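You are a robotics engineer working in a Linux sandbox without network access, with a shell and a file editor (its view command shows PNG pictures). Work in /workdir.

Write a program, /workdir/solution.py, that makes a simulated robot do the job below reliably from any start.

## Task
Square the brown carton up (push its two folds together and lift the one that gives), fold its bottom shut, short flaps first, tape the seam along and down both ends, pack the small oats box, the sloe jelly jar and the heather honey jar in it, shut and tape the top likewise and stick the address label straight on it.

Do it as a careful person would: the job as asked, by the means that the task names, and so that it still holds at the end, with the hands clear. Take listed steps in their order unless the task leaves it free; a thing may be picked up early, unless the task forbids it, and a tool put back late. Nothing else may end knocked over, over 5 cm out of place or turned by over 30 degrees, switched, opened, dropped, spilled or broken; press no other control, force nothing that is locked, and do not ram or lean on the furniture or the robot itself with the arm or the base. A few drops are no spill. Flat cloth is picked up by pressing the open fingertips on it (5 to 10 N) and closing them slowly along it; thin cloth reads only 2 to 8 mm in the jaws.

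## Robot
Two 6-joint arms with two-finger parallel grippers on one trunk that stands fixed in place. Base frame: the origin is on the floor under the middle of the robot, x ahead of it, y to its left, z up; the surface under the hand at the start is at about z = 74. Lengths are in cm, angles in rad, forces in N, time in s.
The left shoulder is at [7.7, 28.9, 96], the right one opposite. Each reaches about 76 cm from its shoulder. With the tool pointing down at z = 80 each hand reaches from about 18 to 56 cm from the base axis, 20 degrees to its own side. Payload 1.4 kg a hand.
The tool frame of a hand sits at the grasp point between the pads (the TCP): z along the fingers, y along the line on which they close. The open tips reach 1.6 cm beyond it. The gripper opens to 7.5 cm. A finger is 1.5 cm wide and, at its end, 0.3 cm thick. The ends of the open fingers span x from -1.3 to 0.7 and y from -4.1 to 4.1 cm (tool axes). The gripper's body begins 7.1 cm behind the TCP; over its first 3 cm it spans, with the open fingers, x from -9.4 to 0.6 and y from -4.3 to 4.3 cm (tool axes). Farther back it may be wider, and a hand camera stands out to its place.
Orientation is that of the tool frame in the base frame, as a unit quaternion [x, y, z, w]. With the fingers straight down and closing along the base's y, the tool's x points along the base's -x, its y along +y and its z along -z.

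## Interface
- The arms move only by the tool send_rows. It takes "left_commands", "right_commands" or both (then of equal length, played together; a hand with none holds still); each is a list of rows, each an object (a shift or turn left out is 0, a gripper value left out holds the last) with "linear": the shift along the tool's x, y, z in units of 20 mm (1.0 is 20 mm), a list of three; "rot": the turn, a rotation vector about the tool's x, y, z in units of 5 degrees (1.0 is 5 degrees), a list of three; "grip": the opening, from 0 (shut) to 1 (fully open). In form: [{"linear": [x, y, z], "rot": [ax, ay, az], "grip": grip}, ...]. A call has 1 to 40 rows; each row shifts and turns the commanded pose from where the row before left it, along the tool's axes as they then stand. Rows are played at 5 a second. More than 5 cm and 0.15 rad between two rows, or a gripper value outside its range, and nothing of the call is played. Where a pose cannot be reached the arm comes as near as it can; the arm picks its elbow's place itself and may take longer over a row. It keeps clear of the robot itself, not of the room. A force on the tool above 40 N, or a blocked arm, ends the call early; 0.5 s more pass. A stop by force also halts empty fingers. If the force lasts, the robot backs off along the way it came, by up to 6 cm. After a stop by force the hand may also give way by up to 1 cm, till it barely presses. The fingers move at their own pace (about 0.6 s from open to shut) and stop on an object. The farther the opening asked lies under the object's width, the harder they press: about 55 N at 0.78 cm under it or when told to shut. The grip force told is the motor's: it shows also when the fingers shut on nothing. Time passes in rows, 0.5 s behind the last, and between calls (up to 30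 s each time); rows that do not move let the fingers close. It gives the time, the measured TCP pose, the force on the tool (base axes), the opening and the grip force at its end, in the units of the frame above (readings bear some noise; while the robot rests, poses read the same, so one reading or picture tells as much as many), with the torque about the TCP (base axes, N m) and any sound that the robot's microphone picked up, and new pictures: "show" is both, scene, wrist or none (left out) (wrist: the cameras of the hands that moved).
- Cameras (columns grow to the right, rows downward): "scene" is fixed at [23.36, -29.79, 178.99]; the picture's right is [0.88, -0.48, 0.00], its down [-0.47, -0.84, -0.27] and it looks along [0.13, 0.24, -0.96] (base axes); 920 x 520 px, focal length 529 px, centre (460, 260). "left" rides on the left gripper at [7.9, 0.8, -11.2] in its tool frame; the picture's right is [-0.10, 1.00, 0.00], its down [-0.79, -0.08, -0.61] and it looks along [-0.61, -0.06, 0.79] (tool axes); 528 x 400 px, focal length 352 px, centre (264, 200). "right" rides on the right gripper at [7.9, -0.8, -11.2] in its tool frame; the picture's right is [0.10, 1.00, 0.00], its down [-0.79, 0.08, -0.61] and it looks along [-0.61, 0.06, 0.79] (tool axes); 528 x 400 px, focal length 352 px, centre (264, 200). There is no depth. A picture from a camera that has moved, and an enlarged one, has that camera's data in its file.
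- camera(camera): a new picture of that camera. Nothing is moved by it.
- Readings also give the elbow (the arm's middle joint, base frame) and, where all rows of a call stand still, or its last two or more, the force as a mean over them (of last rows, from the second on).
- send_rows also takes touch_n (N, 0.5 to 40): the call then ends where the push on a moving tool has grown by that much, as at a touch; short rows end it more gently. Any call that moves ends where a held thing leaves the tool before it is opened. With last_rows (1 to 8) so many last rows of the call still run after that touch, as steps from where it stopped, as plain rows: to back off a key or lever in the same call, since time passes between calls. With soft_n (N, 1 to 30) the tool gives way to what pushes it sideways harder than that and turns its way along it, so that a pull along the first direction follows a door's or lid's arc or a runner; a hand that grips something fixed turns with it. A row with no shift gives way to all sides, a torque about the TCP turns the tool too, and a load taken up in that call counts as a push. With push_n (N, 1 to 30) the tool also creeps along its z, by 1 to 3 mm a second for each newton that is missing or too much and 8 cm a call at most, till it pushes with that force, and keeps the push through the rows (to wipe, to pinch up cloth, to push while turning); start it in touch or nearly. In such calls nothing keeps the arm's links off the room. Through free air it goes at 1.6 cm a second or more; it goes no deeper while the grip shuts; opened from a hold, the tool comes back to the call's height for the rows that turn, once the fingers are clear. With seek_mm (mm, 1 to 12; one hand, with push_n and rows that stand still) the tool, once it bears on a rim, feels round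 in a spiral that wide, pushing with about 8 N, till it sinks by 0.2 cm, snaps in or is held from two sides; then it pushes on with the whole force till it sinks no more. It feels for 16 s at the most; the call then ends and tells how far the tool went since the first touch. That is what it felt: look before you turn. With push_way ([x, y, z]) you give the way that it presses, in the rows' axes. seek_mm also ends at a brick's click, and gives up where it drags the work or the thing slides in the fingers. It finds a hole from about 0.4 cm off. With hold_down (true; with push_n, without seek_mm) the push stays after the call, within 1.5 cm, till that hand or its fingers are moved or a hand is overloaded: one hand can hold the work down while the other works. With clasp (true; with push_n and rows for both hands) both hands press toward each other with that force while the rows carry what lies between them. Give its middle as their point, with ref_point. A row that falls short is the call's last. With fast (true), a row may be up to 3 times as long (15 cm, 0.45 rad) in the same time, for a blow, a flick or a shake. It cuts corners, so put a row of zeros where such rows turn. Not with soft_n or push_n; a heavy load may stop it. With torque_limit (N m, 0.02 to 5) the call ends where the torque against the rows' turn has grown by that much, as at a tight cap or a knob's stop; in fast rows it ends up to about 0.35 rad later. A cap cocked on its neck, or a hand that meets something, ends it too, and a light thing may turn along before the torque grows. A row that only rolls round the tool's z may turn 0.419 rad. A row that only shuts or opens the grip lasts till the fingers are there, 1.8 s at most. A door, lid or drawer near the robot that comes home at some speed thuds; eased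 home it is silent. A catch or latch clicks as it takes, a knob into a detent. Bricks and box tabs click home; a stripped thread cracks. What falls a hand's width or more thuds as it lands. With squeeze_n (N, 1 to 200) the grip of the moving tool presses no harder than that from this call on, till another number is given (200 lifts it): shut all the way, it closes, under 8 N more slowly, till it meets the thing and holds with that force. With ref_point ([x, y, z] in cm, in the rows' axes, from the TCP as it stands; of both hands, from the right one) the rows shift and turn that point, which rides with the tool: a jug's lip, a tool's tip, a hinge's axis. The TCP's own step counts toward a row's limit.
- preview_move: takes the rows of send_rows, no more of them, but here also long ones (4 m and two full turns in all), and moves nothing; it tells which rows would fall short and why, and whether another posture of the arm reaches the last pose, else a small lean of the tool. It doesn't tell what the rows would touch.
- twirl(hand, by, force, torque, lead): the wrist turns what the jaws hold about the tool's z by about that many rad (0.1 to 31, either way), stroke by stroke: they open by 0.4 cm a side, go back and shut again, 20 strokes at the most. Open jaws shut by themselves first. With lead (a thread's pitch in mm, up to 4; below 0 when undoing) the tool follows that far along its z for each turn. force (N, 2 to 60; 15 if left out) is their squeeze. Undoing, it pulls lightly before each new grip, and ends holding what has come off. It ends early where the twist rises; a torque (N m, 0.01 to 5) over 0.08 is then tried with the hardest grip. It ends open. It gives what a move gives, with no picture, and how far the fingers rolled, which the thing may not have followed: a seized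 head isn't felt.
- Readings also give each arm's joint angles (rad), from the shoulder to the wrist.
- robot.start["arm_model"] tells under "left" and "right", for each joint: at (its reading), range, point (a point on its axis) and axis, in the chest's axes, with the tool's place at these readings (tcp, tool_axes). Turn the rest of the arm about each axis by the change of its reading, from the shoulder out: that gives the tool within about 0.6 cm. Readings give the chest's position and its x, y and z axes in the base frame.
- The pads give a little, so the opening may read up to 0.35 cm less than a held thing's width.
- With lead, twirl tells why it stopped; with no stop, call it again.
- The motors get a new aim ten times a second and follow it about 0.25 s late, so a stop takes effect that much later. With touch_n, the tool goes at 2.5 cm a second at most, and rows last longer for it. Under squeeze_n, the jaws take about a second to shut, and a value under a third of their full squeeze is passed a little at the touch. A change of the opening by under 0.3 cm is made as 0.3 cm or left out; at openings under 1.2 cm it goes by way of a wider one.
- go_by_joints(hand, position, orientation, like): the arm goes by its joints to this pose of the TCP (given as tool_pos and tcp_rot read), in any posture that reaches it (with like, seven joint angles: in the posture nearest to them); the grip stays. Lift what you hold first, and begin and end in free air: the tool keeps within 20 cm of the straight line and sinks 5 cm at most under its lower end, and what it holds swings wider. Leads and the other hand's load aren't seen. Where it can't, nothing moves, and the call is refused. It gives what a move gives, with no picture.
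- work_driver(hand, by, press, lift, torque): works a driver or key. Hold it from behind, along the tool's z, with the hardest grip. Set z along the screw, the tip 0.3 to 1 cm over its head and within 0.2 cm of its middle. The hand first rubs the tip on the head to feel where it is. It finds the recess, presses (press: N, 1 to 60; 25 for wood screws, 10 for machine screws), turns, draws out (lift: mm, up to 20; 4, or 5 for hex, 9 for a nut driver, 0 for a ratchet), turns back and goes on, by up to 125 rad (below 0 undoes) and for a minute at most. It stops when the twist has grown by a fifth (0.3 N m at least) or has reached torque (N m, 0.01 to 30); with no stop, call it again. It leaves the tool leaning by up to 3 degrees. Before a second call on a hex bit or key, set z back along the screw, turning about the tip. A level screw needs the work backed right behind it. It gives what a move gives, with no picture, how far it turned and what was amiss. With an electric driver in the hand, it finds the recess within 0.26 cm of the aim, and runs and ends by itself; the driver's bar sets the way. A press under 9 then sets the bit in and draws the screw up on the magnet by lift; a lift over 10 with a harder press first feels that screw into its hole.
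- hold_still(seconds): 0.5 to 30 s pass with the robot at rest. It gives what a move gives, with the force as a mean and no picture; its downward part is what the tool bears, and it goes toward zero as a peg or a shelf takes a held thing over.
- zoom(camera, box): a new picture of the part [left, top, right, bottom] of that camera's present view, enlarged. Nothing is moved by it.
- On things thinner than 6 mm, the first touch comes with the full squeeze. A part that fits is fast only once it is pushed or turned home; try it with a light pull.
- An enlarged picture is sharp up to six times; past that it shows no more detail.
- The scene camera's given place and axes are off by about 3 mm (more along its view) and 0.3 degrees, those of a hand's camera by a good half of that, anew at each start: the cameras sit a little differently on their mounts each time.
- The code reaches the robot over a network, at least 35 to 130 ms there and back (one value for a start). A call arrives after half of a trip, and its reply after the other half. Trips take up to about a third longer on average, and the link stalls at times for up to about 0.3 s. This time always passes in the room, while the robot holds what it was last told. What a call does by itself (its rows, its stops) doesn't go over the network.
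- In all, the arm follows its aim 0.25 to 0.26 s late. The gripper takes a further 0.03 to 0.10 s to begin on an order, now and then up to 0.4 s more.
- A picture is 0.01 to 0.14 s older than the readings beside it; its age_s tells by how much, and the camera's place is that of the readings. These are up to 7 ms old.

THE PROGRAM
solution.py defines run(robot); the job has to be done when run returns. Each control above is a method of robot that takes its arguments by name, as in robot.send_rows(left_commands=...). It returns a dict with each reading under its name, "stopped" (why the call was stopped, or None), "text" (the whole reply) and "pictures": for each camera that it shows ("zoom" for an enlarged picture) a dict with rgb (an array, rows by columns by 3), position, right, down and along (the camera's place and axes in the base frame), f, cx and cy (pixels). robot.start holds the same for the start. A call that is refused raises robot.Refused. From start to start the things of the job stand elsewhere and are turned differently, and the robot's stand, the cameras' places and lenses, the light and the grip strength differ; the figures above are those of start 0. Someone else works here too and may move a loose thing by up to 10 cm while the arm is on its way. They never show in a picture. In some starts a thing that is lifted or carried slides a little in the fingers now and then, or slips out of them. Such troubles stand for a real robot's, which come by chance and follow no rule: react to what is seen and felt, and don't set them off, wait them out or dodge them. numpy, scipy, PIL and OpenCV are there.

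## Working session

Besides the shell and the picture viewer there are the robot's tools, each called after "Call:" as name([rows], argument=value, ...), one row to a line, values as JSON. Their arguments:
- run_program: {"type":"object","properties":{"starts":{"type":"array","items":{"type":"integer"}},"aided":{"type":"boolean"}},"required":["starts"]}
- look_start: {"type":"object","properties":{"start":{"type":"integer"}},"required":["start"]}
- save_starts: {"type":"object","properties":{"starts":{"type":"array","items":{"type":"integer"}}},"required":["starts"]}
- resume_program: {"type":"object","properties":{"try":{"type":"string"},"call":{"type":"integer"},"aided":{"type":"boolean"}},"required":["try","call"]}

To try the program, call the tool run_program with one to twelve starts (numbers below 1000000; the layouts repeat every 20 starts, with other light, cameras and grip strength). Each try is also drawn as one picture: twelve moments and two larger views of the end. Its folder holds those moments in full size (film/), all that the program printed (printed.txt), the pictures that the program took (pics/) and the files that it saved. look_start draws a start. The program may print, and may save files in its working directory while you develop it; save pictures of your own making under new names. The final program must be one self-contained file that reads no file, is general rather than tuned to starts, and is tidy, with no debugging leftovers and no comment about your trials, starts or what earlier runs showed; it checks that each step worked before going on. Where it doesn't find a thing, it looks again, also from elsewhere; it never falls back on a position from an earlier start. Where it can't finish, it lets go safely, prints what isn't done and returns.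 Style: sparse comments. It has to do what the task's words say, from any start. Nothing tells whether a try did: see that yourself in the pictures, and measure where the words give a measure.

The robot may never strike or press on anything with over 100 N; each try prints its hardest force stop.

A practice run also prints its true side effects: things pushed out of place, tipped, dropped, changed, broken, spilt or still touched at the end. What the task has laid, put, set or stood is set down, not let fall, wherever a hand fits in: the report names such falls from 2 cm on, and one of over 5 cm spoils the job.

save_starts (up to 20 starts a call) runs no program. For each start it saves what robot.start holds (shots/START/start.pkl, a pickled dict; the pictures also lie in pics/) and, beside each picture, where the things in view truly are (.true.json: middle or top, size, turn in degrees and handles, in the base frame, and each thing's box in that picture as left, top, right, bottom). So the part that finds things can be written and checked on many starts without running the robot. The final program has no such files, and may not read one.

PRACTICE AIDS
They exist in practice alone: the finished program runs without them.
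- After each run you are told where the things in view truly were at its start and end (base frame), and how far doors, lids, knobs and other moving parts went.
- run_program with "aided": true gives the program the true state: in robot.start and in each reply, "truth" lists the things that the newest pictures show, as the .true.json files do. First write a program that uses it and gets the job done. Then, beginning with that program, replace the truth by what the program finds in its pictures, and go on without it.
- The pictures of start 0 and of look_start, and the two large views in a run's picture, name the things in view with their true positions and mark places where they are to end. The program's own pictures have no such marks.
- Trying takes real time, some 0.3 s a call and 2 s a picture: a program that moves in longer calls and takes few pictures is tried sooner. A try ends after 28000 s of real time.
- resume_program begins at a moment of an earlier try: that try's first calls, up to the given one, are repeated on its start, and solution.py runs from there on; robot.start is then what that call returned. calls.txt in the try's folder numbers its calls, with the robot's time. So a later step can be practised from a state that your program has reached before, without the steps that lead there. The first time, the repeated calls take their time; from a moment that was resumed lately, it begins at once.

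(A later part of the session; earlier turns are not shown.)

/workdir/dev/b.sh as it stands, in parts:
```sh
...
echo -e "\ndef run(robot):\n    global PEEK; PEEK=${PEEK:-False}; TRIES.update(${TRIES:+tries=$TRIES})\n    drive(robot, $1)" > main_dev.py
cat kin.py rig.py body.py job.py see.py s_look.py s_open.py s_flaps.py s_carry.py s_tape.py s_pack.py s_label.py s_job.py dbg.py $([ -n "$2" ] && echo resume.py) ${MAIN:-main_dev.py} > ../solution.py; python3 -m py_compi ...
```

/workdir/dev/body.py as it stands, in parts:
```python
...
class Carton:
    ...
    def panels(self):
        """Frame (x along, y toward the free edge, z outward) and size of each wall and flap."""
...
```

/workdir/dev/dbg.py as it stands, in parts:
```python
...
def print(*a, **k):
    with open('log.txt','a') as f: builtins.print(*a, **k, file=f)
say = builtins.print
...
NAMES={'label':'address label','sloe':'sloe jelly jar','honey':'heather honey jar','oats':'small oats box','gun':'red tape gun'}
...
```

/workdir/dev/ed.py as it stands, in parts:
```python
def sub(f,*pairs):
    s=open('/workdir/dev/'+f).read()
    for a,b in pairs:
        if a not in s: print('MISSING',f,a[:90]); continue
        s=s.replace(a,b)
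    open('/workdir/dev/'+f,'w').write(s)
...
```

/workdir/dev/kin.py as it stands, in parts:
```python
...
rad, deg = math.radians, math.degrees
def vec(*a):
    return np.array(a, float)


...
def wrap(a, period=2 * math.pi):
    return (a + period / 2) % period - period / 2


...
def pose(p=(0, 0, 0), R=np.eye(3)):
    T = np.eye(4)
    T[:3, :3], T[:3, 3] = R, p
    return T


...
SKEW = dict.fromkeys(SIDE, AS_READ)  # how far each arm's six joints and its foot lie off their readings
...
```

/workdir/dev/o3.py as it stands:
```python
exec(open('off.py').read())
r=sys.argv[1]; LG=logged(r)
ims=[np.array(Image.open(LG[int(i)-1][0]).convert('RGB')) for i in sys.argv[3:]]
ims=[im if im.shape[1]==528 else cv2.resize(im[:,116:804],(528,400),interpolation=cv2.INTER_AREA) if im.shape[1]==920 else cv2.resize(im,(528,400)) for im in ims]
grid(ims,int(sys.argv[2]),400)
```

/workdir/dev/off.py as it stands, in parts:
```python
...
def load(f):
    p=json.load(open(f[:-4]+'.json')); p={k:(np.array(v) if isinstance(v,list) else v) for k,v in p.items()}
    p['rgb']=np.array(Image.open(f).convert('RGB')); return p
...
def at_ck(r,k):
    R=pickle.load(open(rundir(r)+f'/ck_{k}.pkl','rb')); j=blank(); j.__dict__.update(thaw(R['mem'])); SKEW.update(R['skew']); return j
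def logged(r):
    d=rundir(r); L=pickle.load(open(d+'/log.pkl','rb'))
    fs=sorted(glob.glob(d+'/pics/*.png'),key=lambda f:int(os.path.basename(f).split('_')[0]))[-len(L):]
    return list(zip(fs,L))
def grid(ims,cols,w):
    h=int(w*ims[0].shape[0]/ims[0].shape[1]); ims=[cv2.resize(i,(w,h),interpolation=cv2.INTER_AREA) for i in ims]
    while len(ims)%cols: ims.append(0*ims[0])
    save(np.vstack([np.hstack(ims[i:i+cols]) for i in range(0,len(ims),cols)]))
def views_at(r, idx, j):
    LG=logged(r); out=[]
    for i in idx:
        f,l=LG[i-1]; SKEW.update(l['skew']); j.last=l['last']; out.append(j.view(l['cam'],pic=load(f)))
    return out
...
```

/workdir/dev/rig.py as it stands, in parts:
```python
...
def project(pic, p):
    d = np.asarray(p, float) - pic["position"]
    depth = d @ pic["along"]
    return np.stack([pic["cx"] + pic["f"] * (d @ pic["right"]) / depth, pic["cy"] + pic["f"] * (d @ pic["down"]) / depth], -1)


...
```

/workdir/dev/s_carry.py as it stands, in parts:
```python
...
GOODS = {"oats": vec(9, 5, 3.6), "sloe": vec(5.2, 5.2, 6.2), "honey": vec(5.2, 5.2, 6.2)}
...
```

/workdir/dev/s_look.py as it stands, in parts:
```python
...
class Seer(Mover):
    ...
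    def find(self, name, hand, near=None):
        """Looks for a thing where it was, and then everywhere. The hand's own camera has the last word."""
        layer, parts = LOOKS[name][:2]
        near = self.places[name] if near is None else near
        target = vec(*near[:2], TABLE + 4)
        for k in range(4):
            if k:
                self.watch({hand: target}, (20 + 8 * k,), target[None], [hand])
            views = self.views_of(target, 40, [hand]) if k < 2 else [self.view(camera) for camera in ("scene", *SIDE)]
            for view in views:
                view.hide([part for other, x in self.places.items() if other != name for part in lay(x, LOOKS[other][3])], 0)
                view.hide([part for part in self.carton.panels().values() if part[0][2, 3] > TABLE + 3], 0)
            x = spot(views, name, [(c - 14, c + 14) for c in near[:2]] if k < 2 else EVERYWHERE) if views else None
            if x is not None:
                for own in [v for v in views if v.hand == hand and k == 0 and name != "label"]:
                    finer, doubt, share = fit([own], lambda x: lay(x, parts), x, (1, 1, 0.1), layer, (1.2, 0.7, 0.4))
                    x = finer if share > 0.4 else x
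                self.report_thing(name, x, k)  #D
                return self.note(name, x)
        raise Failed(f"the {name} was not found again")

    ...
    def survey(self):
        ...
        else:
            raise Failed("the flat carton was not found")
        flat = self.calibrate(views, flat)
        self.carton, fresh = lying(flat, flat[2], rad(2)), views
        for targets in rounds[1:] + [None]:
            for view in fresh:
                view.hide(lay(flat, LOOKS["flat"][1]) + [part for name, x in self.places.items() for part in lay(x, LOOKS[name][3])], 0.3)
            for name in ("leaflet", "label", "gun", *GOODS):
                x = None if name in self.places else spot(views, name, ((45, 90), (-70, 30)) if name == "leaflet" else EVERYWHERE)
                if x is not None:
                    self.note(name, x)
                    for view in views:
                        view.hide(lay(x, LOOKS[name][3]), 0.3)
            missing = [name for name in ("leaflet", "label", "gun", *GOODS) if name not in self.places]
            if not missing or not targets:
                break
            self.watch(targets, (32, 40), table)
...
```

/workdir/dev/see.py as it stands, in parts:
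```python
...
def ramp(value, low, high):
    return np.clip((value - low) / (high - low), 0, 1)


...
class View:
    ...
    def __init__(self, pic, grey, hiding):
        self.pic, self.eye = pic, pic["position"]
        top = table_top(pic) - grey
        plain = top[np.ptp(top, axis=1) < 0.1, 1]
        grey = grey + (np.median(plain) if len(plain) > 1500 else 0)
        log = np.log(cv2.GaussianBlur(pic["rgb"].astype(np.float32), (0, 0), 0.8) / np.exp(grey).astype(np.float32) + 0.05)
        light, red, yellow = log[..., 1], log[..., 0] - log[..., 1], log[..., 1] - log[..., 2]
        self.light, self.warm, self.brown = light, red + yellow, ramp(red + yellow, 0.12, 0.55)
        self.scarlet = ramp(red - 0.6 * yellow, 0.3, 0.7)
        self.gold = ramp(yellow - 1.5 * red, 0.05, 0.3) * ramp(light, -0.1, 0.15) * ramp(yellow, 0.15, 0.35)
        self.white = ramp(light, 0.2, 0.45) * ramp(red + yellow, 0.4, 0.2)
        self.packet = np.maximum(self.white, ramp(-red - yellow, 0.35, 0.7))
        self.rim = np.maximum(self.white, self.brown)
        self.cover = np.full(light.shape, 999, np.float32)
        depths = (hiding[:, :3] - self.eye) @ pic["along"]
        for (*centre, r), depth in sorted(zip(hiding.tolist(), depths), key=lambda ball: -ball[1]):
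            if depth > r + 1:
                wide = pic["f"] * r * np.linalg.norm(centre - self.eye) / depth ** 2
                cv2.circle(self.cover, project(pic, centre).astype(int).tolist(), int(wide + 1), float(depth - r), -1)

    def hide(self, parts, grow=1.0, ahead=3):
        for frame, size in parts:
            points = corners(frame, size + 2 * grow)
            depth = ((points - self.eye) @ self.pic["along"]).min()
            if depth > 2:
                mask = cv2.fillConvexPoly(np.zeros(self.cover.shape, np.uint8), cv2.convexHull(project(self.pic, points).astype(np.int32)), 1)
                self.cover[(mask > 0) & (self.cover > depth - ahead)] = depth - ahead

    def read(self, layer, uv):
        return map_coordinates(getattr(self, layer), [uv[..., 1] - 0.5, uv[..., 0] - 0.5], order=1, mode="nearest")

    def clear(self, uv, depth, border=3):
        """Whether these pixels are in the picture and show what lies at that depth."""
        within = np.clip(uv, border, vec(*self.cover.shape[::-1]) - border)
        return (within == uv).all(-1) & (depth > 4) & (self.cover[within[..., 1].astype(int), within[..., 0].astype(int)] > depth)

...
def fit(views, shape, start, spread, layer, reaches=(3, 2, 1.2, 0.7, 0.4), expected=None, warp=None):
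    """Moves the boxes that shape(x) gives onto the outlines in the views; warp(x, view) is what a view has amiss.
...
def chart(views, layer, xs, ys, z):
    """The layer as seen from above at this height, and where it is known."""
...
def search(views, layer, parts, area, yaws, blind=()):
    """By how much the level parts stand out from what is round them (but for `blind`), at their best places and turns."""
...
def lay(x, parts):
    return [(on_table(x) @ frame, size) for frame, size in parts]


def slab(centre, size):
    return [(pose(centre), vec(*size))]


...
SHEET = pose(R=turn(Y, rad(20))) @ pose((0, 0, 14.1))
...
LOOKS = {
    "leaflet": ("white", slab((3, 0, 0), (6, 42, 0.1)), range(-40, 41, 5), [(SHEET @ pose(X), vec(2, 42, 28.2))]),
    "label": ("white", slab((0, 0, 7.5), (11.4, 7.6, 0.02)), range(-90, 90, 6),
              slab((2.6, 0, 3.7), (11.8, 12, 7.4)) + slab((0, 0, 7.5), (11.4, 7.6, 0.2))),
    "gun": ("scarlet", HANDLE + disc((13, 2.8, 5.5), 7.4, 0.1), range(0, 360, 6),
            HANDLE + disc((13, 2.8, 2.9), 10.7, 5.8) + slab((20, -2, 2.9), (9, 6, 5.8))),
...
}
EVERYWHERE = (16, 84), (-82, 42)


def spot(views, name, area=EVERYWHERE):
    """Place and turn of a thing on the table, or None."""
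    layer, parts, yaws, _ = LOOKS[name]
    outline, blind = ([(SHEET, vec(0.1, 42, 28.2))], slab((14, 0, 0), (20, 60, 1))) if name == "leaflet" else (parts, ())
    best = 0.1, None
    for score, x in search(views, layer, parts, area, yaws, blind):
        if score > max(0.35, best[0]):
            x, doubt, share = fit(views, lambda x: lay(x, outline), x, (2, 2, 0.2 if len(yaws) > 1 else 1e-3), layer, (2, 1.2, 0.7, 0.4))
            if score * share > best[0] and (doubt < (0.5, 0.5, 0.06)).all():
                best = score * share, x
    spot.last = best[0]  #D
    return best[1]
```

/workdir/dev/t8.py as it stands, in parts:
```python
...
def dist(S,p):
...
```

View /workdir/pics/z.jpg

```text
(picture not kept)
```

```bash
cd /workdir/dev; cat > t1.py <<'E'
exec(open('off.py').read())
r='140_start82'
j=at_ck(r,1); j.robot=type('R',(),{})(); LG=logged(r)
j.scene=load(LG[0][0])
V=views_at(r,[1,2,3,14,15,16],j)
layer,parts,yaws,_=LOOKS['oats']
for view in V:
    view.hide([p for n in ('leaflet','label','gun') for p in lay(j.places[n],LOOKS[n][3])],0.3)
for score,x in search(V,layer,parts,EVERYWHERE,yaws):
    x2,doubt,share=fit(V,lambda x:lay(x,parts),x,(2,2,0.2),layer,(2,1.2,0.7,0.4))
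    print(round(score,2),x,x2,doubt,round(share,2))
tr=pickle.load(open('layouts.pkl','rb'))
for n in range(20): print(n,{k:np.round(v[:2]).astype(int).tolist() for k,v in tr[n][0].items()},tr[n][1:])
E
python3 t1.py; cat log.txt | tail -3
```

```text
0.74 [ 69.  -33.5   0. ] [ 68.02 -32.77  -0.06] [0.18 0.13 0.05] 0.44
0.59 [28.5  30.    1.22] [29.8  31.87  1.18] [0.21 0.32 0.06] 0.31
0.58 [ 65.  -33.5   0. ] [ 67.97 -32.76  -0.06] [0.19 0.13 0.05] 0.44
0 {'label': [51, 15], 'sloe': [30, 4], 'honey': [37, 24], 'oats': [27, 16], 'flat': [40, -17], 'gun': [38, -60]} (19.0, 40.5)
1 {'label': [44, 1], 'sloe': [27, 19], 'honey': [26, 10], 'oats': [34, -3], 'flat': [40, -21], 'gun': [35, -65], 'leaflet': [62, -34]} (19.0, 36.5)
2 {'label': [45, 21], 'sloe': [22, 13], 'honey': [36, 7], 'oats': [29, 32], 'flat': [35, -14], 'gun': [31, -60], 'leaflet': [58, -13]} (16, 46.5)
3 {'label': [46, 25], 'sloe': [40, 8], 'honey': [54, 11], 'oats': [36, 31], 'flat': [42, -11], 'gun': [43, -58]} (23.5, 46.0)
4 {'label': [48, 9], 'sloe': [34, 2], 'honey': [21, -6], 'oats': [22, 12], 'flat': [38, -23], 'gun': [34, -68], 'leaflet': [58, -26]} (16, 35.5)
5 {'label': [51, 2], 'sloe': [21, 7], 'honey': [34, 18], 'oats': [33, 0], 'flat': [26, -29], 'gun': [31, -68], 'leaflet': [54, -32]} (13.0, 35.0)
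6 {'label': [55, 18], 'sloe': [32, 11], 'honey': [24, 16], 'oats': [40, 28], 'flat': [29, -5], 'gun': [30, -55]} (18.5, 45.5)
7 {'label': [45, 10], 'sloe': [28, 15], 'honey': [23, 27], 'oats': [46, 27], 'flat': [38, -17], 'gun': [36, -58]} (19.0, 59.0)
8 {'label': [60, 12], 'sloe': [31, 8], 'honey': [44, 8], 'oats': [50, -3], 'flat': [43, -22]} (28.0, 35.0)
9 {'label': [55, 8], 'sloe': [30, -2], 'honey': [41, 0], 'oats': [35, 12], 'flat': [44, -22], 'gun': [41, -69]} (23.0, 36.0)
10 {'label': [52, -4], 'sloe': [27, -3], 'honey': [26, 8], 'oats': [37, 13], 'flat': [38, -30], 'gun': [30, -67], 'leaflet': [53, -34]} (18.0, 29.5)
11 {'label': [57, 25], 'sloe': [34, 13], 'honey': [44, 18], 'oats': [42, 28], 'flat': [35, -8], 'gun': [35, -45]} (23.5, 26.5)
12 {'label': [56, 17], 'sloe': [41, 7], 'honey': [42, 19], 'oats': [71, 4], 'flat': [49, -14]} (33.5, 40.0)
13 {'label': [51, 18], 'sloe': [42, 0], 'honey': [57, 4], 'oats': [34, 13], 'flat': [40, -20], 'gun': [36, -64], 'leaflet': [64, -28]} (23.0, 40.0)
14 {'label': [63, 13], 'sloe': [54, 18], 'honey': [47, 8], 'oats': [58, 0], 'flat': [52, -16], 'gun': [46, -62]} (34.0, 40.0)
15 {'label': [66, 4], 'sloe': [37, -4], 'honey': [56, -8], 'oats': [52, 11], 'flat': [51, -26], 'gun': [40, -66]} (29.0, 35.5)
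16 {'label': [60, 15], 'sloe': [41, 16], 'honey': [49, 9], 'oats': [58, -2], 'flat': [50, -22]} (34.5, 35.5)
17 {'label': [53, 3], 'sloe': [54, -8], 'honey': [40, 2], 'oats': [37, 12], 'flat': [42, -26], 'gun': [36, -71]} (24.5, 31.0)
18 {'label': [52, 17], 'sloe': [28, 10], 'honey': [26, 24], 'oats': [36, 14], 'flat': [36, -14], 'gun': [32, -62], 'leaflet': [59, -30]} (18.5, 50.0)
19 {'label': [58, 8], 'sloe': [33, 0], 'honey': [39, 10], 'oats': [55, -6], 'flat': [53, -24], 'gun': [41, -66]} (28.5, 38)cat: log.txt: No such file or directory
```

```bash
cd /workdir/dev; cat >> t1.py <<'E'
print([t for t in LG[0][1]['truth'] if 'oats' in t['name']])
ims=[]
for v in V:
    for x in (vec(28.6,32.1,rad(-26)),):
        uv=project(v.pic,vec(28.6,32.1,76)); 
        if (uv>0).all() and (uv<v.light.shape[::-1]).all():
            s=int(v.pic['f']*12/((vec(28.6,32.1,76)-v.eye)@v.pic['along']))
            im=np.ascontiguousarray(v.pic['rgb'].copy()); lay_=np.repeat((255*v.packet*(v.cover>900)).astype(np.uint8)[...,None],3,2)
            for a in (im,lay_):
                ims.append(cv2.resize(cv2.getRectSubPix(a,(2*s,2*s),tuple(map(float,uv))),(240,240)))
print(len(ims)); grid(ims,4,240)
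E
python3 t1.py | tail -2
```

```text
[{'name': 'small oats box', 'centre': [28.6, 32.1, 75.8], 'size': [9.0, 5.0, 3.6], 'yaw': -26.0, 'tilt': 0, 'foot_top_z': [74.0, 77.6]}]
2
```

View /workdir/pics/z.jpg

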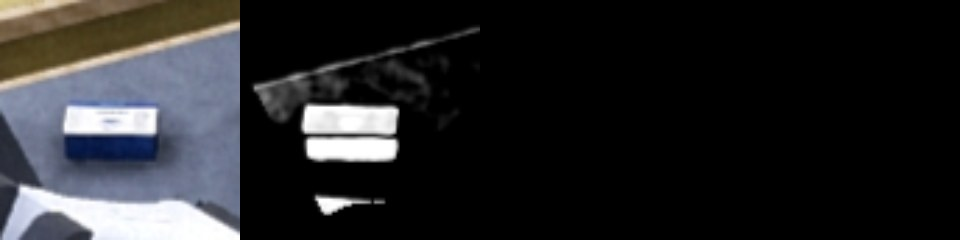

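```bash
cd /workdir/dev; cat > t1.py <<'E'
exec(open('off.py').read())
def survey_views(r):
    j=at_ck(r,1); j.robot=type('R',(),{})(); LG=logged(r); j.scene=load(LG[0][0]); sk=dict(SKEW); j.rim=[]
    V=[]
    for f,l in LG:
        if l['last']['time']>j.last['time']+0.5 and not V==[] and l['last']['time']>T0: break
        if V==[]: T0=j.last['time']+0.5
        j.last=l['last']; V.append(j.view(l['cam'],pic=load(f)))
        j.last={'time':T0-0.5}
    return j,V,LG
if __name__=='__main__':
  j,V,LG=survey_views('140_start82'); print(len(V))
  layer,parts,yaws,_=LOOKS['oats']
  for n in (16,len(V)):
    for view in V:
        view.hide([p for n in ('leaflet','label','gun') for p in lay(j.places[n],LOOKS[n][3])],0.3)
    for score,x in search(V[:n],layer,parts,EVERYWHERE,yaws):
        x2,doubt,share=fit(V[:n],lambda x:lay(x,parts),x,(2,2,0.2),layer,(2,1.2,0.7,0.4))
        print(n,round(score,2),x,x2,doubt,round(share,2))
E
python3 t1.py; grep -n "calibr" /workdir/runs/140_start82/log.txt
```

```text
21
16 0.74 [ 69.  -33.5   0. ] [ 68.02 -32.76  -0.06] [0.18 0.12 0.04] 0.45
16 0.61 [28.5  29.5   1.22] [29.82 31.86  1.19] [0.21 0.32 0.07] 0.29
16 0.57 [ 65.  -33.5   0. ] [ 67.97 -32.75  -0.06] [0.19 0.13 0.04] 0.44
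21 0.69 [ 68.5 -33.5   0. ] [ 68.02 -32.76  -0.07] [0.13 0.09 0.03] 0.46
21 0.67 [69.  6.  0.] [66.66  5.34 -0.02] [0.39 0.11 0.05] 0.69
21 0.59 [28.5  29.5   1.22] [28.63 28.88  1.18] [0.25 0.49 0.08] 0.18
3:   calibrated 0.6390528 [ 0.3  0.4  0.2 -0.8  2.1  0.7] [-0.7  -0.46 -0.31] [ 0.4  0.2 -0.3 -1.3  1.7 -4.8] [-0.28  0.3   0.12]
```

```bash
cd /workdir/dev; cat p1.py | head -5; cat ed.py; cat > p1.py <<'E'
from ed import *
sub('see.py',
('[(SHEET @ pose(X), vec(2, 42, 28.2))]),','[(SHEET @ pose(X), vec(2, 42, 28.2))] + slab((12, 0, 5), (14, 42, 10))),'),
("""        if score > max(0.35, best[0]):
            x, doubt, share = fit(views, lambda x: lay(x, outline), x, (2, 2, 0.2 if len(yaws) > 1 else 1e-3), layer, (2, 1.2, 0.7, 0.4))
            if score * share > best[0] and (doubt < (0.5, 0.5, 0.06)).all():
                best = score * share, x
""","""        for start in (x, x + math.pi / 2 * Z) if name == "oats" else (x,):
            if score > max(0.35, best[0]):
                x, doubt, share = fit(views, lambda x: lay(x, outline), start, (2, 2, 0.2 if len(yaws) > 1 else 1e-3), layer, (2, 2, 1.2, 0.7, 0.4))
                spot.all.append((round(score * share, 2), x))  #D
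                if score * share > best[0] and (doubt < (0.5, 0.5, 0.06)).all():
                    best = score * share, x
"""),
("    best = 0.1, None\n","    best = 0.1, None\n    spot.all = []  #D\n"))
E
python3 p1.py; cat > t2.py <<'E'
import sys; __name__='x'
exec(open('t1.py').read())
runs=sorted(os.path.basename(os.path.dirname(f)) for f in glob.glob('/workdir/runs/1[2-4]*_start*/ck_0.pkl') if os.path.exists(f.replace('ck_0','ck_1')))
for r in runs[::-1][int(sys.argv[1])::2][:int(sys.argv[2])]:
    try: j,V,LG=survey_views(r)
    except Exception as e: say(r,'skip',e); continue
    V=V[:16]; T={t['name']:t for f,l in LG[:16] for t in l['truth']}
    for v in V: v.hide(list(j.carton.panels().values()),0.3)
    s=r
    for name in ("leaflet","label","gun",*GOODS):
        x=spot(V,name,((45,90),(-70,30)) if name=='leaflet' else EVERYWHERE)
        if x is None: s+=f' {name}:NONE'; continue
        for v in V: v.hide(lay(x,LOOKS[name][3]),0.3)
        if name=='leaflet' or NAMES[name] not in T: continue
        t=T[NAMES[name]]; p=(t.get('handles') or [t['centre']])[0]; e=math.dist(x[:2],p[:2])
        rival=max([a for a,y in spot.all if math.dist(y[:2],p[:2])>4],default=0)
        s+=f' {name} {spot.last:.2f}/{rival:.2f} e{e:.1f}'+('!!' if e>2.2 else '')
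        if name=='oats': s+=f' y{deg(wrap(x[2]-rad(t["yaw"]),math.pi)):.0f}'
    say(s,flush=True)
E
(timeout 560 python3 t2.py 0 14 > a0.txt 2>&1 & timeout 560 python3 t2.py 1 14 > a1.txt 2>&1; wait); cat a0.txt a1.txt | cut -c1-170
```

```text
from ed import *
cut('s_open.py','        if PEEK:  #D\n            for st','        press([(0, 11), (4, 16), (10, 21), (18, 21), (28, 16)','')
sub('s_open.py',
('''        return min(clearance(place.cloud(), blocks), place.wall("front")[0][0] - self.edge - 6)
''','''        """The robot's stand juts out over the table, low enough to stop the rising flaps."""
def sub(f,*pairs):
    s=open('/workdir/dev/'+f).read()
    for a,b in pairs:
        if a not in s: print('MISSING',f,a[:90]); continue
        s=s.replace(a,b)
    open('/workdir/dev/'+f,'w').write(s)
def cut(f,a,b,new):
    s=open('/workdir/dev/'+f).read()
    if a not in s or (b and b not in s[s.index(a)+1:]): return print('MISSING cut',f,a[:90])
    i=s.index(a); j=s.index(b,i+1) if b else len(s)
    open('/workdir/dev/'+f,'w').write(s[:i]+new+s[j:])
140_start96 label 0.60/0.00 e0.2 gun 0.42/0.15 e0.3 oats 0.40/0.14 e0.1 y1 sloe 0.44/0.00 e0.2 honey 0.33/0.00 e0.4
140_start92 label 0.59/0.00 e0.4 gun 0.51/0.00 e0.4 oats 0.44/0.00 e0.4 y1 sloe 0.47/0.00 e0.7 honey 0.37/0.06 e0.3
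140_start90 label 0.40/0.30 e0.5 gun 0.26/0.15 e0.5 oats 0.45/0.45 e78.0!! y-66 sloe 0.68/0.00 e0.4 honey 0.61/0.00 e0.7
140_start87 label 0.49/0.00 e0.2 gun 0.25/0.15 e0.7 oats 0.37/0.09 e0.3 y-0 sloe 0.18/0.00 e1.6 honey:NONE
140_start84 label 0.60/0.00 e0.4 gun 0.36/0.14 e0.2 oats 0.54/0.00 e0.3 y-1 sloe 0.50/0.00 e0.3 honey 0.54/0.00 e0.3
140_start81 label 0.50/0.31 e0.0 gun 0.21/0.07 e0.4 oats 0.57/0.20 e0.1 y-1 sloe 0.45/0.00 e0.1 honey 0.74/0.00 e0.1
137_start84 label 0.60/0.00 e0.4 gun 0.37/0.14 e0.3 oats 0.54/0.00 e0.3 y-1 sloe 0.46/0.00 e0.2 honey 0.55/0.00 e0.3
135_start94 label 0.58/0.00 e0.3 gun 0.21/0.00 e0.6 oats 0.34/0.00 e0.4 y-0 sloe 0.33/0.00 e0.2 honey 0.39/0.00 e0.2
135_start91 label 0.56/0.20 e1.2 gun 0.30/0.22 e0.2 oats 0.25/0.04 e0.3 y3 sloe 0.34/0.00 e0.7 honey 0.42/0.00 e0.8
135_start89 label 0.39/0.00 e1.0 gun 0.51/0.00 e0.8 oats 0.44/0.01 e0.7 y2 sloe 0.56/0.00 e0.7 honey 0.37/0.00 e0.5
135_start86 label 0.83/0.00 e0.7 gun 0.29/0.06 e0.5 oats 0.54/0.00 e0.5 y-2 sloe 0.73/0.00 e0.5 honey 0.64/0.00 e0.6
135_start82 label 0.26/0.21 e1.1 gun 0.32/0.12 e0.6 oats 0.16/0.10 e1.3 y-86 sloe:NONE honey 0.42/0.00 e0.7
135_start80 label 0.56/0.00 e0.4 gun 0.24/0.04 e0.6 oats 0.36/0.08 e0.4 y0 sloe 0.36/0.00 e0.3 honey 0.42/0.00 e0.4
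132_start71 label 0.63/0.00 e0.5 gun 0.29/0.22 e0.6 oats 0.36/0.00 e0.5 y1 sloe 0.64/0.00 e0.6 honey 0.27/0.00 e0.6
140_start94 label 0.58/0.00 e0.3 gun 0.21/0.03 e0.6 oats 0.34/0.00 e0.3 y0 sloe 0.34/0.00 e0.2 honey 0.39/0.00 e0.2
140_start91 label 0.57/0.00 e1.2 gun 0.29/0.21 e0.2 oats 0.32/0.00 e0.4 y0 sloe 0.34/0.00 e0.7 honey 0.42/0.00 e0.8
140_start89 label 0.43/0.00 e1.0 gun 0.48/0.13 e0.8 oats 0.44/0.00 e0.8 y2 sloe 0.59/0.00 e0.5 honey 0.35/0.00 e0.6
140_start86 label 0.82/0.00 e0.7 gun 0.28/0.06 e0.5 oats 0.54/0.00 e0.5 y-2 sloe 0.75/0.00 e0.5 honey 0.61/0.00 e0.5
140_start82 label 0.33/0.21 e1.1 gun 0.32/0.11 e0.6 oats 0.14/0.11 e1.2 y-85 sloe:NONE honey 0.56/0.00 e0.7
140_start80 label 0.56/0.00 e0.4 gun 0.24/0.04 e0.5 oats 0.37/0.06 e0.4 y0 sloe 0.35/0.00 e0.1 honey 0.45/0.00 e0.4
135_start96 label 0.59/0.00 e0.2 gun 0.44/0.15 e0.3 oats 0.43/0.16 e0.1 y0 sloe 0.46/0.00 e0.3 honey 0.31/0.00 e0.4
135_start92 label 0.62/0.00 e0.4 gun 0.50/0.00 e0.4 oats 0.42/0.00 e0.3 y1 sloe 0.51/0.00 e0.7 honey 0.34/0.07 e0.3
135_start90 label 0.39/0.30 e0.5 gun 0.27/0.15 e0.5 oats 0.45/0.45 e78.0!! y-66 sloe 0.68/0.00 e0.4 honey 0.61/0.00 e0.7
135_start87 label 0.49/0.00 e0.2 gun 0.27/0.15 e0.8 oats 0.35/0.09 e0.3 y-1 sloe 0.17/0.00 e0.2 honey:NONE
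135_start84 label 0.60/0.00 e0.4 gun 0.36/0.14 e0.2 oats 0.53/0.00 e0.3 y-1 sloe 0.49/0.00 e0.2 honey 0.53/0.00 e0.3
135_start81 label 0.52/0.00 e0.0 gun 0.20/0.08 e0.4 oats 0.55/0.20 e0.1 y-1 sloe 0.44/0.00 e0.1 honey 0.74/0.00 e0.1
132_start72 label 0.52/0.00 e0.8 gun 0.28/0.05 e0.7 oats 0.31/0.00 e0.9 y-2 sloe 0.47/0.00 e0.9 honey 0.56/0.00 e0.8
132_start67 label 0.77/0.00 e0.9 gun 0.36/0.20 e1.0 oats 0.58/0.00 e0.9 y-1 sloe 0.60/0.00 e0.6 honey:NONE
```

```bash
cd /workdir/dev; cat > t3.py <<'E'
import sys; __name__='x'
exec(open('t1.py').read())
j,V,LG=survey_views('140_start82'); V=V[:16]
P=vec(28.6,32.1,76); ims=[]
for i,v in enumerate(V):
    uv=project(v.pic,P); d=(P-v.eye)@v.pic['along']
    if d>4 and (uv>-30).all() and (uv<vec(*v.light.shape[::-1])+30).all():
        s=int(v.pic['f']*12/d); say(i+1,v.hand,uv,v.clear(uv[None],np.array([d])))
        lay_=np.dstack([255*v.packet,255*v.packet,255*(v.cover<900)]).astype(np.uint8)
        for a in (v.pic['rgb'],lay_):
            ims.append(cv2.resize(cv2.getRectSubPix(np.ascontiguousarray(a),(2*s,2*s),tuple(map(float,uv))),(200,200)))
seen,known=chart(V,'packet',np.arange(16.6,40.6,0.25),np.arange(20.1,44.1,0.25),75.8)
ims.append(cv2.resize(np.dstack([255*seen,255*seen,255*(1-known)]).astype(np.uint8),(200,200)))
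grid(ims,4,200)
j,V,LG=survey_views('140_start90'); V=V[:16]
for v in V: v.hide(list(j.carton.panels().values())+[p for n in ('leaflet','label','gun') for p in lay(j.places[n],LOOKS[n][3])],0.3)
say(spot(V,'oats'),spot.all,j.places)
E
python3 t3.py
```

```text
1 None [404.64 205.75] [ True]
9 right [ 91.03 359.88] [False]
11 right [319.29 298.85] [ True]
14 None [230.83 -28.94] [False]
[ 81.48 -51.38   1.54] [(0.45, array([ 81.48, -51.38,   1.54])), (0.0, array([ 82.5 , -50.5 ,   3.14])), (0.33, array([37.24, 13.2 ,  2.74])), (0.11, array([37.8 , 10.95,  4.34])), (0.29, array([ 81.92, -38.18,   1.54])), (0.21, array([ 80.07, -36.21,   3.15]))] {'leaflet': array([ 54.19, -33.96,  -0.03]), 'label': array([52.06, -3.59,  0.32]), 'gun': array([ 30.01, -66.48,   0.02]), 'oats': array([36.96, 12.69,  2.72]), 'sloe': array([26.88, -3.  , -0.  ]), 'honey': array([25.81,  8.19,  0.  ])}
```

View /workdir/pics/z.jpg

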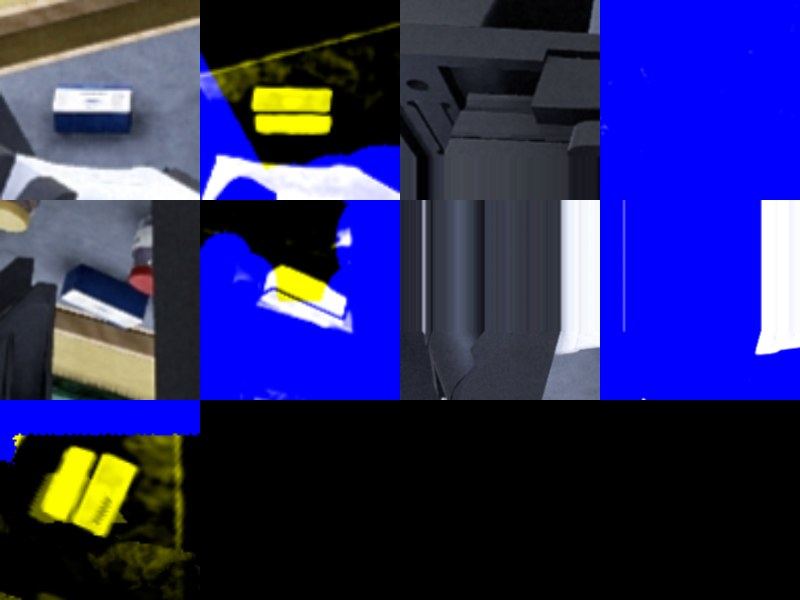

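```bash
cd /workdir/dev; cat > p1.py <<'E'
from ed import *
sub('see.py',
("        self.packet = np.maximum(self.white, ramp(-red - yellow, 0.35, 0.7))\n",
 "        seam = np.ones((2 * max(2, round(pic[\"f\"] / 300)) + 1,) * 2, np.uint8)\n        self.packet = cv2.morphologyEx(np.maximum(self.white, ramp(-red - yellow, 0.35, 0.7)), cv2.MORPH_CLOSE, seam)\n"),
("EVERYWHERE = (16, 84), (-82, 42)\n", """AREAS = {"leaflet": ((45, 90), (-70, 30)), "flat": ((16, 84), (-82, 42)), "gun": ((16, 72), (-82, 0)),
         **dict.fromkeys(("label", "sloe", "honey", "oats"), ((16, 77), (-25, 46)))}
"""),
("def spot(views, name, area=EVERYWHERE):","def spot(views, name, area=None, least=0.1):"),
("    best = 0.1, None\n","    best = least, None\n"),
("search(views, layer, parts, area, yaws, blind):\n        for start","search(views, layer, parts, area or AREAS[name], yaws, blind):\n        for start"))
sub('s_look.py',
("if k < 2 else EVERYWHERE)","if k < 2 else None)"),
("""spot(views, name, ((45, 90), (-70, 30)) if name == "leaflet" else EVERYWHERE)""","""spot(views, name, least=0.27 if targets and name in GOODS else 0.1)"""))
sub('t2.py',("x=spot(V,name,((45,90),(-70,30)) if name=='leaflet' else EVERYWHERE)","x=spot(V,name)"))
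E
python3 p1.py; (timeout 560 python3 t2.py 0 6 > a0.txt 2>&1 & timeout 560 python3 t2.py 1 6 > a1.txt 2>&1; wait); cat a0.txt a1.txt | cut -c1-170; grep -n -E "^(==|--)|  tape|AMISS" /workdir/runs/140_start91/log.txt | sed -n '/ck 16/,$p' | cut -c1-120 | head -50
```

```text
140_start96 label 0.60/0.00 e0.2 gun 0.42/0.15 e0.3 oats 0.45/0.00 e0.1 y1 sloe 0.44/0.00 e0.2 honey 0.33/0.00 e0.4
140_start92 label 0.59/0.00 e0.4 gun 0.51/0.00 e0.4 oats 0.50/0.00 e0.4 y1 sloe 0.47/0.00 e0.7 honey 0.37/0.06 e0.3
140_start90 label 0.40/0.10 e0.5 gun 0.26/0.15 e0.5 oats 0.31/0.12 e0.5 y3 sloe 0.68/0.00 e0.4 honey 0.61/0.00 e0.7
140_start87 label 0.49/0.00 e0.2 gun 0.25/0.15 e0.7 oats 0.41/0.00 e0.3 y-1 sloe 0.18/0.00 e1.6 honey:NONE
140_start84 label 0.60/0.00 e0.4 gun 0.36/0.14 e0.2 oats 0.57/0.00 e0.3 y-0 sloe 0.50/0.00 e0.3 honey 0.54/0.00 e0.3
140_start81 label 0.50/0.00 e0.0 gun 0.21/0.07 e0.4 oats 0.63/0.20 e0.1 y-1 sloe 0.45/0.00 e0.1 honey 0.74/0.00 e0.1
140_start94 label 0.58/0.00 e0.3 gun 0.21/0.03 e0.6 oats 0.39/0.00 e0.3 y0 sloe 0.34/0.00 e0.2 honey 0.39/0.00 e0.2
140_start91 label 0.57/0.00 e1.2 gun 0.29/0.21 e0.2 oats 0.31/0.00 e0.4 y1 sloe 0.34/0.00 e0.7 honey 0.42/0.00 e0.8
140_start89 label 0.43/0.00 e1.0 gun 0.48/0.13 e0.8 oats 0.47/0.00 e0.8 y2 sloe 0.59/0.00 e0.5 honey 0.35/0.12 e0.6
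140_start86 label 0.82/0.00 e0.7 gun 0.28/0.06 e0.5 oats 0.56/0.00 e0.5 y-2 sloe 0.75/0.00 e0.5 honey 0.61/0.00 e0.5
140_start82 label 0.33/0.08 e1.1 gun 0.32/0.11 e0.6 oats:NONE sloe:NONE honey 0.56/0.00 e0.7
140_start80 label 0.56/0.00 e0.4 gun 0.24/0.04 e0.5 oats 0.39/0.00 e0.4 y0 sloe 0.35/0.00 e0.1 honey 0.45/0.00 e0.4
245:-- ck 16 call 514 real 1110
246:== shut_long () t740
293:   tape [0.8 0.9 0.9 0.  0.  0.  0.  0.  0.2 0.5 1.7]
294:== shut_long () t864
327:   tape [0.8 0.9 0.9 0.  0.  0.  0.  0.  0.2 0.5 1.1]
328:== shut_long () t945
353:   tape [0.8 0.9 0.9 0.  0.  0.  0.  0.  0.2 0.3 1. ]
354:== shut_long () t1024
379:   tape [0.9 0.9 0.9 0.  0.  0.  0.  0.  0.2 0.5 0.9]
380:== shut_long () t1105
406:   tape [0.8 0.9 0.9 0.9 0.2 0.  0.  0.  0.2 0.4 1. ]
407:== shut_long () t1185
433:   tape [0.8 0.9 0.9 0.9 0.9 0.8 0.8 0.8 0.8 0.7 0.9]
434:-- ck 17 call 867 real 2314
435:== turn_round () t1266
450:-- ck 18 call 906 real 2410
451:== tape_other_end () t1319
479:   tape [0.  0.  0.  0.9 0.9 0.9 0.9 0.9 0.9 0.8 0.2]
480:== tape_other_end () t1399
502:   tape [0.8 0.  0.  0.9 0.9 0.9 0.9 0.9 0.9 0.9 0.8]
503:== tape_other_end () t1471
508:   AMISS the carton is not where or as it should be
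509:== tape_other_end () t1482
536:   tape [1.  1.2 1.2 0.9 0.9 0.9 0.9 0.9 0.9 0.9 0.9]
537:-- ck 19 call 1103 real 2865
538:== label () t1551
548:   AMISS the carton is not where or as it should be
554:== label () t1639
```

```bash
cd /workdir/dev; sed -n '246,293p' /workdir/runs/140_start91/log.txt | grep -v -E "plough|hook" | cut -c1-165; sed -n '407,433p' /workdir/runs/140_start91/log.txt | grep roller | tr '\n' ' '; sed -n '451,479p' /workdir/runs/140_start91/log.txt | grep -E "roller|look" | cut -c1-130
```

```text
== shut_long () t740
   back 2.0
   front 0.9
   ! tight way 1.2 ('left', 'stand:-0.7')
   ! stop 774.7 out of reach ["right hand out of reach, approached as far as the arm can: row 1 (row 1: the arm can't take that pose from this posture; short by 0.0 
   hold 1.9
   held shut [ 0.48 -0.72  0.46]
   look#222 slr [0.55] d0.12 o[35.1 -8.5 79.2] yaw-68 th92 err[ 0.5 -0.2] 1 th0 flaps 90 90 92 90 / 90 90 90 90
   stands front 0 6 0.47
   stands front 15 3 0.49
   stands front 30 5 0.39
   stands back 0 23 0.27
   stands back 15 12 0.47
   stands back 30 11 0.74
   take gun 2.0
   found gun k0 0.48 true[ 36.6 -46.4  76.9] yaw29.0 tilt0 err[ 1.2 -0.6] 0
   [806.3] gripped | r [ 41.8 -44.7  76. ] e[ 0.3  0.9 -1.9] r6.2 F[-2  1  2] w2.17
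   in hand gun [0.49 0.06 0.07] [0.  1.  0.1] 0.62
   look#229 sl [0.63] d0.12 o[35.1 -8.5 79.2] yaw-68 th92 err[ 0.5 -0.1] 1 th-0 flaps 90 90 92 90 / 90 90 90 90
   roller [14.9  1.5 -0.7]
   ~ ['heard: rip, snap, rip, rip']
   roller [11.2  0.   3.6]
   roller [11.2  0.1  4.4]
   roller [11.2  0.   5. ]
   roller [10.6 -0.   6.2]
   roller [ 8.6 -0.9  6.8]
   ~ ['heard: rip']
   roller [3.3 0.9 6.3]
   ~ ['heard: snap']
   roller [-7.4  0.7  6.4]
   roller [-7.9 -0.6 18.6]
   in hand gun [0.14 0.01 0.03] [ 0.   0.9 -0.1] 0.76
   found gun k0 0.62 true[ 37.6 -45.7  76.9] yaw29.0 tilt0 err[ 1.5 -0.7] 1
   look#236 slr [0.56] d0.13 o[35.1 -8.6 79.2] yaw-68 th92 err[ 0.5 -0.1] 1 th0 flaps 90 90 92 90 / 90 90 90 90
   tape [0.8 0.9 0.9 0.  0.  0.  0.  0.  0.2 0.5 1.7]
   roller [14.9  1.7 -0.6]    roller [11.2 -0.1  3.5]    roller [11.2  0.1  4.5]    roller [11.2  0.   5.2]    roller [10.6 -0.   6.4]    roller [ 8.9 -0.8  6.8]    roller [3.2 0.8 6.4]    roller [-7.4  0.5  6.4]    roller [-7.7 -0.5 18.6]    look#384 slr [0.49] d0.08 o[ 39.5 -12.9  79.2] yaw-82 th92 err[ 0.5 -0.2] 1 th0 flaps 90 90 90 92 / 90 90 90 90
   look#391 sl [0.61] d0.23 o[ 39.5 -12.8  79.2] yaw-81 th92 err[ 0.4 -0.1] 0 th0 flaps 90 90 90 92 / 90 90 90 90
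   roller [18.9  6.5  4.9]
   roller [ 9.4 -0.9  4. ]
   roller [ 9.4 -0.7  4.7]
   roller [ 9.4 -0.5  5.3]
   roller [ 9.3 -0.4  6.1]
   roller [ 9.1 -0.3  6.8]
   roller [ 9.1 -0.2  7.5]
   roller [ 9.  -0.1  8.2]
   roller [ 9.1 -0.1  8.9]
   roller [ 8.2 -1.1  3.9]
   roller [-3.8 -0.1  3.8]
   roller [-7.6  1.5 19. ]
   look#398 slr [0.25] d0.52 o[37.2 -1.  79.2] yaw-72 th92 err[  4.9 -12.8] 1 th0 flaps 90 90 90 92 / 90 90 90 90
   look#401 slr [0.24] d0.56 o[37.2 -1.  79.2] yaw-72 th92 err[  4.9 -12.8] 1 th0 flaps 90 90 90 92 / 90 90 90 90
   look#407 slr [0.64] d0.11 o[37.2 -1.  79.1] yaw-72 th92 err[ 0.6 -0.2] 1 th-0 flaps 90 90 90 92 / 90 90 90 90
```

```bash
cd /workdir/dev; sed -n '451,466p' /workdir/runs/140_start91/log.txt | cut -c1-200; for r in 91 84 89; do echo; echo $r; grep -E "heard|roller \[-7|  tape|^== (shut_long|tape_o)" /workdir/runs/140_start$r/log.txt | sed -e "s/heard: //; s/   ~ //; s/'//g; s/   roller.*/|/" | tr '\n' ' ' | sed 's/== /\n/g' | cut -c1-170; done; python3 o3.py 140_start91 2 234 235 236 229
```

```text
== tape_other_end () t1319
   look#384 slr [0.49] d0.08 o[ 39.5 -12.9  79.2] yaw-82 th92 err[ 0.5 -0.2] 1 th0 flaps 90 90 90 92 / 90 90 90 90
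   hold 2.0
   held shut [ 0.32 -0.84  0.42]
   take gun 2.0
   found gun k0 0.51 true[ 42.7 -45.1  76.9] yaw37.0 tilt0 err[ 1.3 -0.2] -1
   [1340.8] gripped | r [ 47.8 -42.7  76.1] e[ 0.7  0.9 -1. ] r6.4 F[-3  1  2] w2.20
   ~ ['heard: thud']
   in hand gun [0.01 0.   0.  ] [ 0.  0. -0.] 0.0
   look#391 sl [0.61] d0.23 o[ 39.5 -12.8  79.2] yaw-81 th92 err[ 0.4 -0.1] 0 th0 flaps 90 90 90 92 / 90 90 90 90
   roller [18.9  6.5  4.9]
   roller [ 9.4 -0.9  4. ]
   roller [ 9.4 -0.7  4.7]
   roller [ 9.4 -0.5  5.3]
   roller [ 9.3 -0.4  6.1]
   roller [ 9.1 -0.3  6.8]

91

shut_long () t259 [rip] [rip] [rip, rip] [rip, rip] | [snap]    tape [nan nan nan 0.8 0.8 0.8 0.8 0.7 0.7 0.7 0.6] 
tape_other_end () t411 [rip] [rip, rip] [rip, rip] | [snap]    tape [nan nan nan 0.9 0.8 0.8 0.8 0.8 0.7 0.7 0.7] 
shut_long () t740 [rip, snap, rip, rip] [rip] [snap] | |    tape [0.8 0.9 0.9 0.  0.  0.  0.  0.  0.2 0.5 1.7] 
shut_long () t864 [rip, snap, rip] [rip] [rip] [rip] [snap] | |    tape [0.8 0.9 0.9 0.  0.  0.  0.  0.  0.2 0.5 1.1] 
shut_long () t945 [rip, snap, rip, rip] [rip] [snap] | |    tape [0.8 0.9 0.9 0.  0.  0.  0.  0.  0.2 0.3 1. ] 
shut_long () t1024 [rip, snap, rip, rip] [rip] [snap] | |    tape [0.9 0.9 0.9 0.  0.  0.  0.  0.  0.2 0.5 0.9] 
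shut_long () t1105 [rip, snap, rip, rip] [rip] [snap, rip] | [snap] |    tape [0.8 0.9 0.9 0.9 0.2 0.  0.  0.  0.2 0.4 1. ] 
shut_long () t1185 [rip, snap, rip] [snap, rip, rip] [rip, rip, rip] | [snap] |    tape [0.8 0.9 0.9 0.9 0.9 0.8 0.8 0.8 0.8 0.7 0.9] 
tape_other_end () t1319 [thud] |    tape [0.  0.  0.  0.9 0.9 0.9 0.9 0.9 0.9 0.8 0.2] 
tape_other_end () t1399 [rip, rip, rip] [rip] | [snap] |    tape [0.8 0.  0.  0.9 0.9 0.9 0.9 0.9 0.9 0.9 0.8] 
tape_other_end () t1471 
tape_other_end () t1482 [rip] [rip, rip] [rip] [rip, rip] | [snap] |    tape [1.  1.2 1.2 0.9 0.9 0.9 0.9 0.9 0.9 0.9 0.9] 

84

shut_long () t283 [rip, rip] [rip] [rip, rip] [rip, rip] | [snap]    tape [nan nan nan 0.6 0.6 0.6 0.6 0.6 0.6 0.6 0.6] 
tape_other_end () t430 [rip, rip] [rip] [rip, rip] [rip, rip] | [snap]    tape [nan nan nan 0.6 0.5 0.5 0.6 0.6 0.6 0.6 0.6] 
shut_long () t704 [rip, rip] [rip] [rip, rip] [rip, rip] | [snap]    tape [1.3 1.3 1.3 0.6 0.6 0.5 0.5 0.5 0.5 0.5 0.5] 
tape_other_end () t857 [rip, rip] [rip] [rip, rip] [rip, rip, rip] | [snap]    tape [0.8 0.7 0.9 0.5 0.5 0.5 0.6 0.6 0.5 0.5 0.5] 

89

shut_long () t328 [rip, rip] [rip, rip] [rip, rip, rip] | [snap]    tape [nan nan nan 0.5 0.6 0.7 0.7 0.8 0.8 0.9 0.9] 
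tape_other_end () t478 [rip, rip] [rip, rip] [rip, rip, rip] | [snap]    tape [nan nan nan 0.6 0.7 0.7 0.8 0.8 0.8 0.8 0.8] 
shut_long () t756 
shut_long () t812 [rip, rip] [rip] [rip, rip] [rip, rip] | [snap] |    tape [0.6 1.  1.  0.6 0.5 0.5 0.6 0.7 0.7 0.8 0.8] 
tape_other_end () t916 [rip, snap, rip, rip] [rip, rip] [rip, rip, rip] | [snap] |    tape [1.1 1.1 1.1 0.6 0.6 0.7 0.7 0.8 0.8 0.8 0.8] 
```

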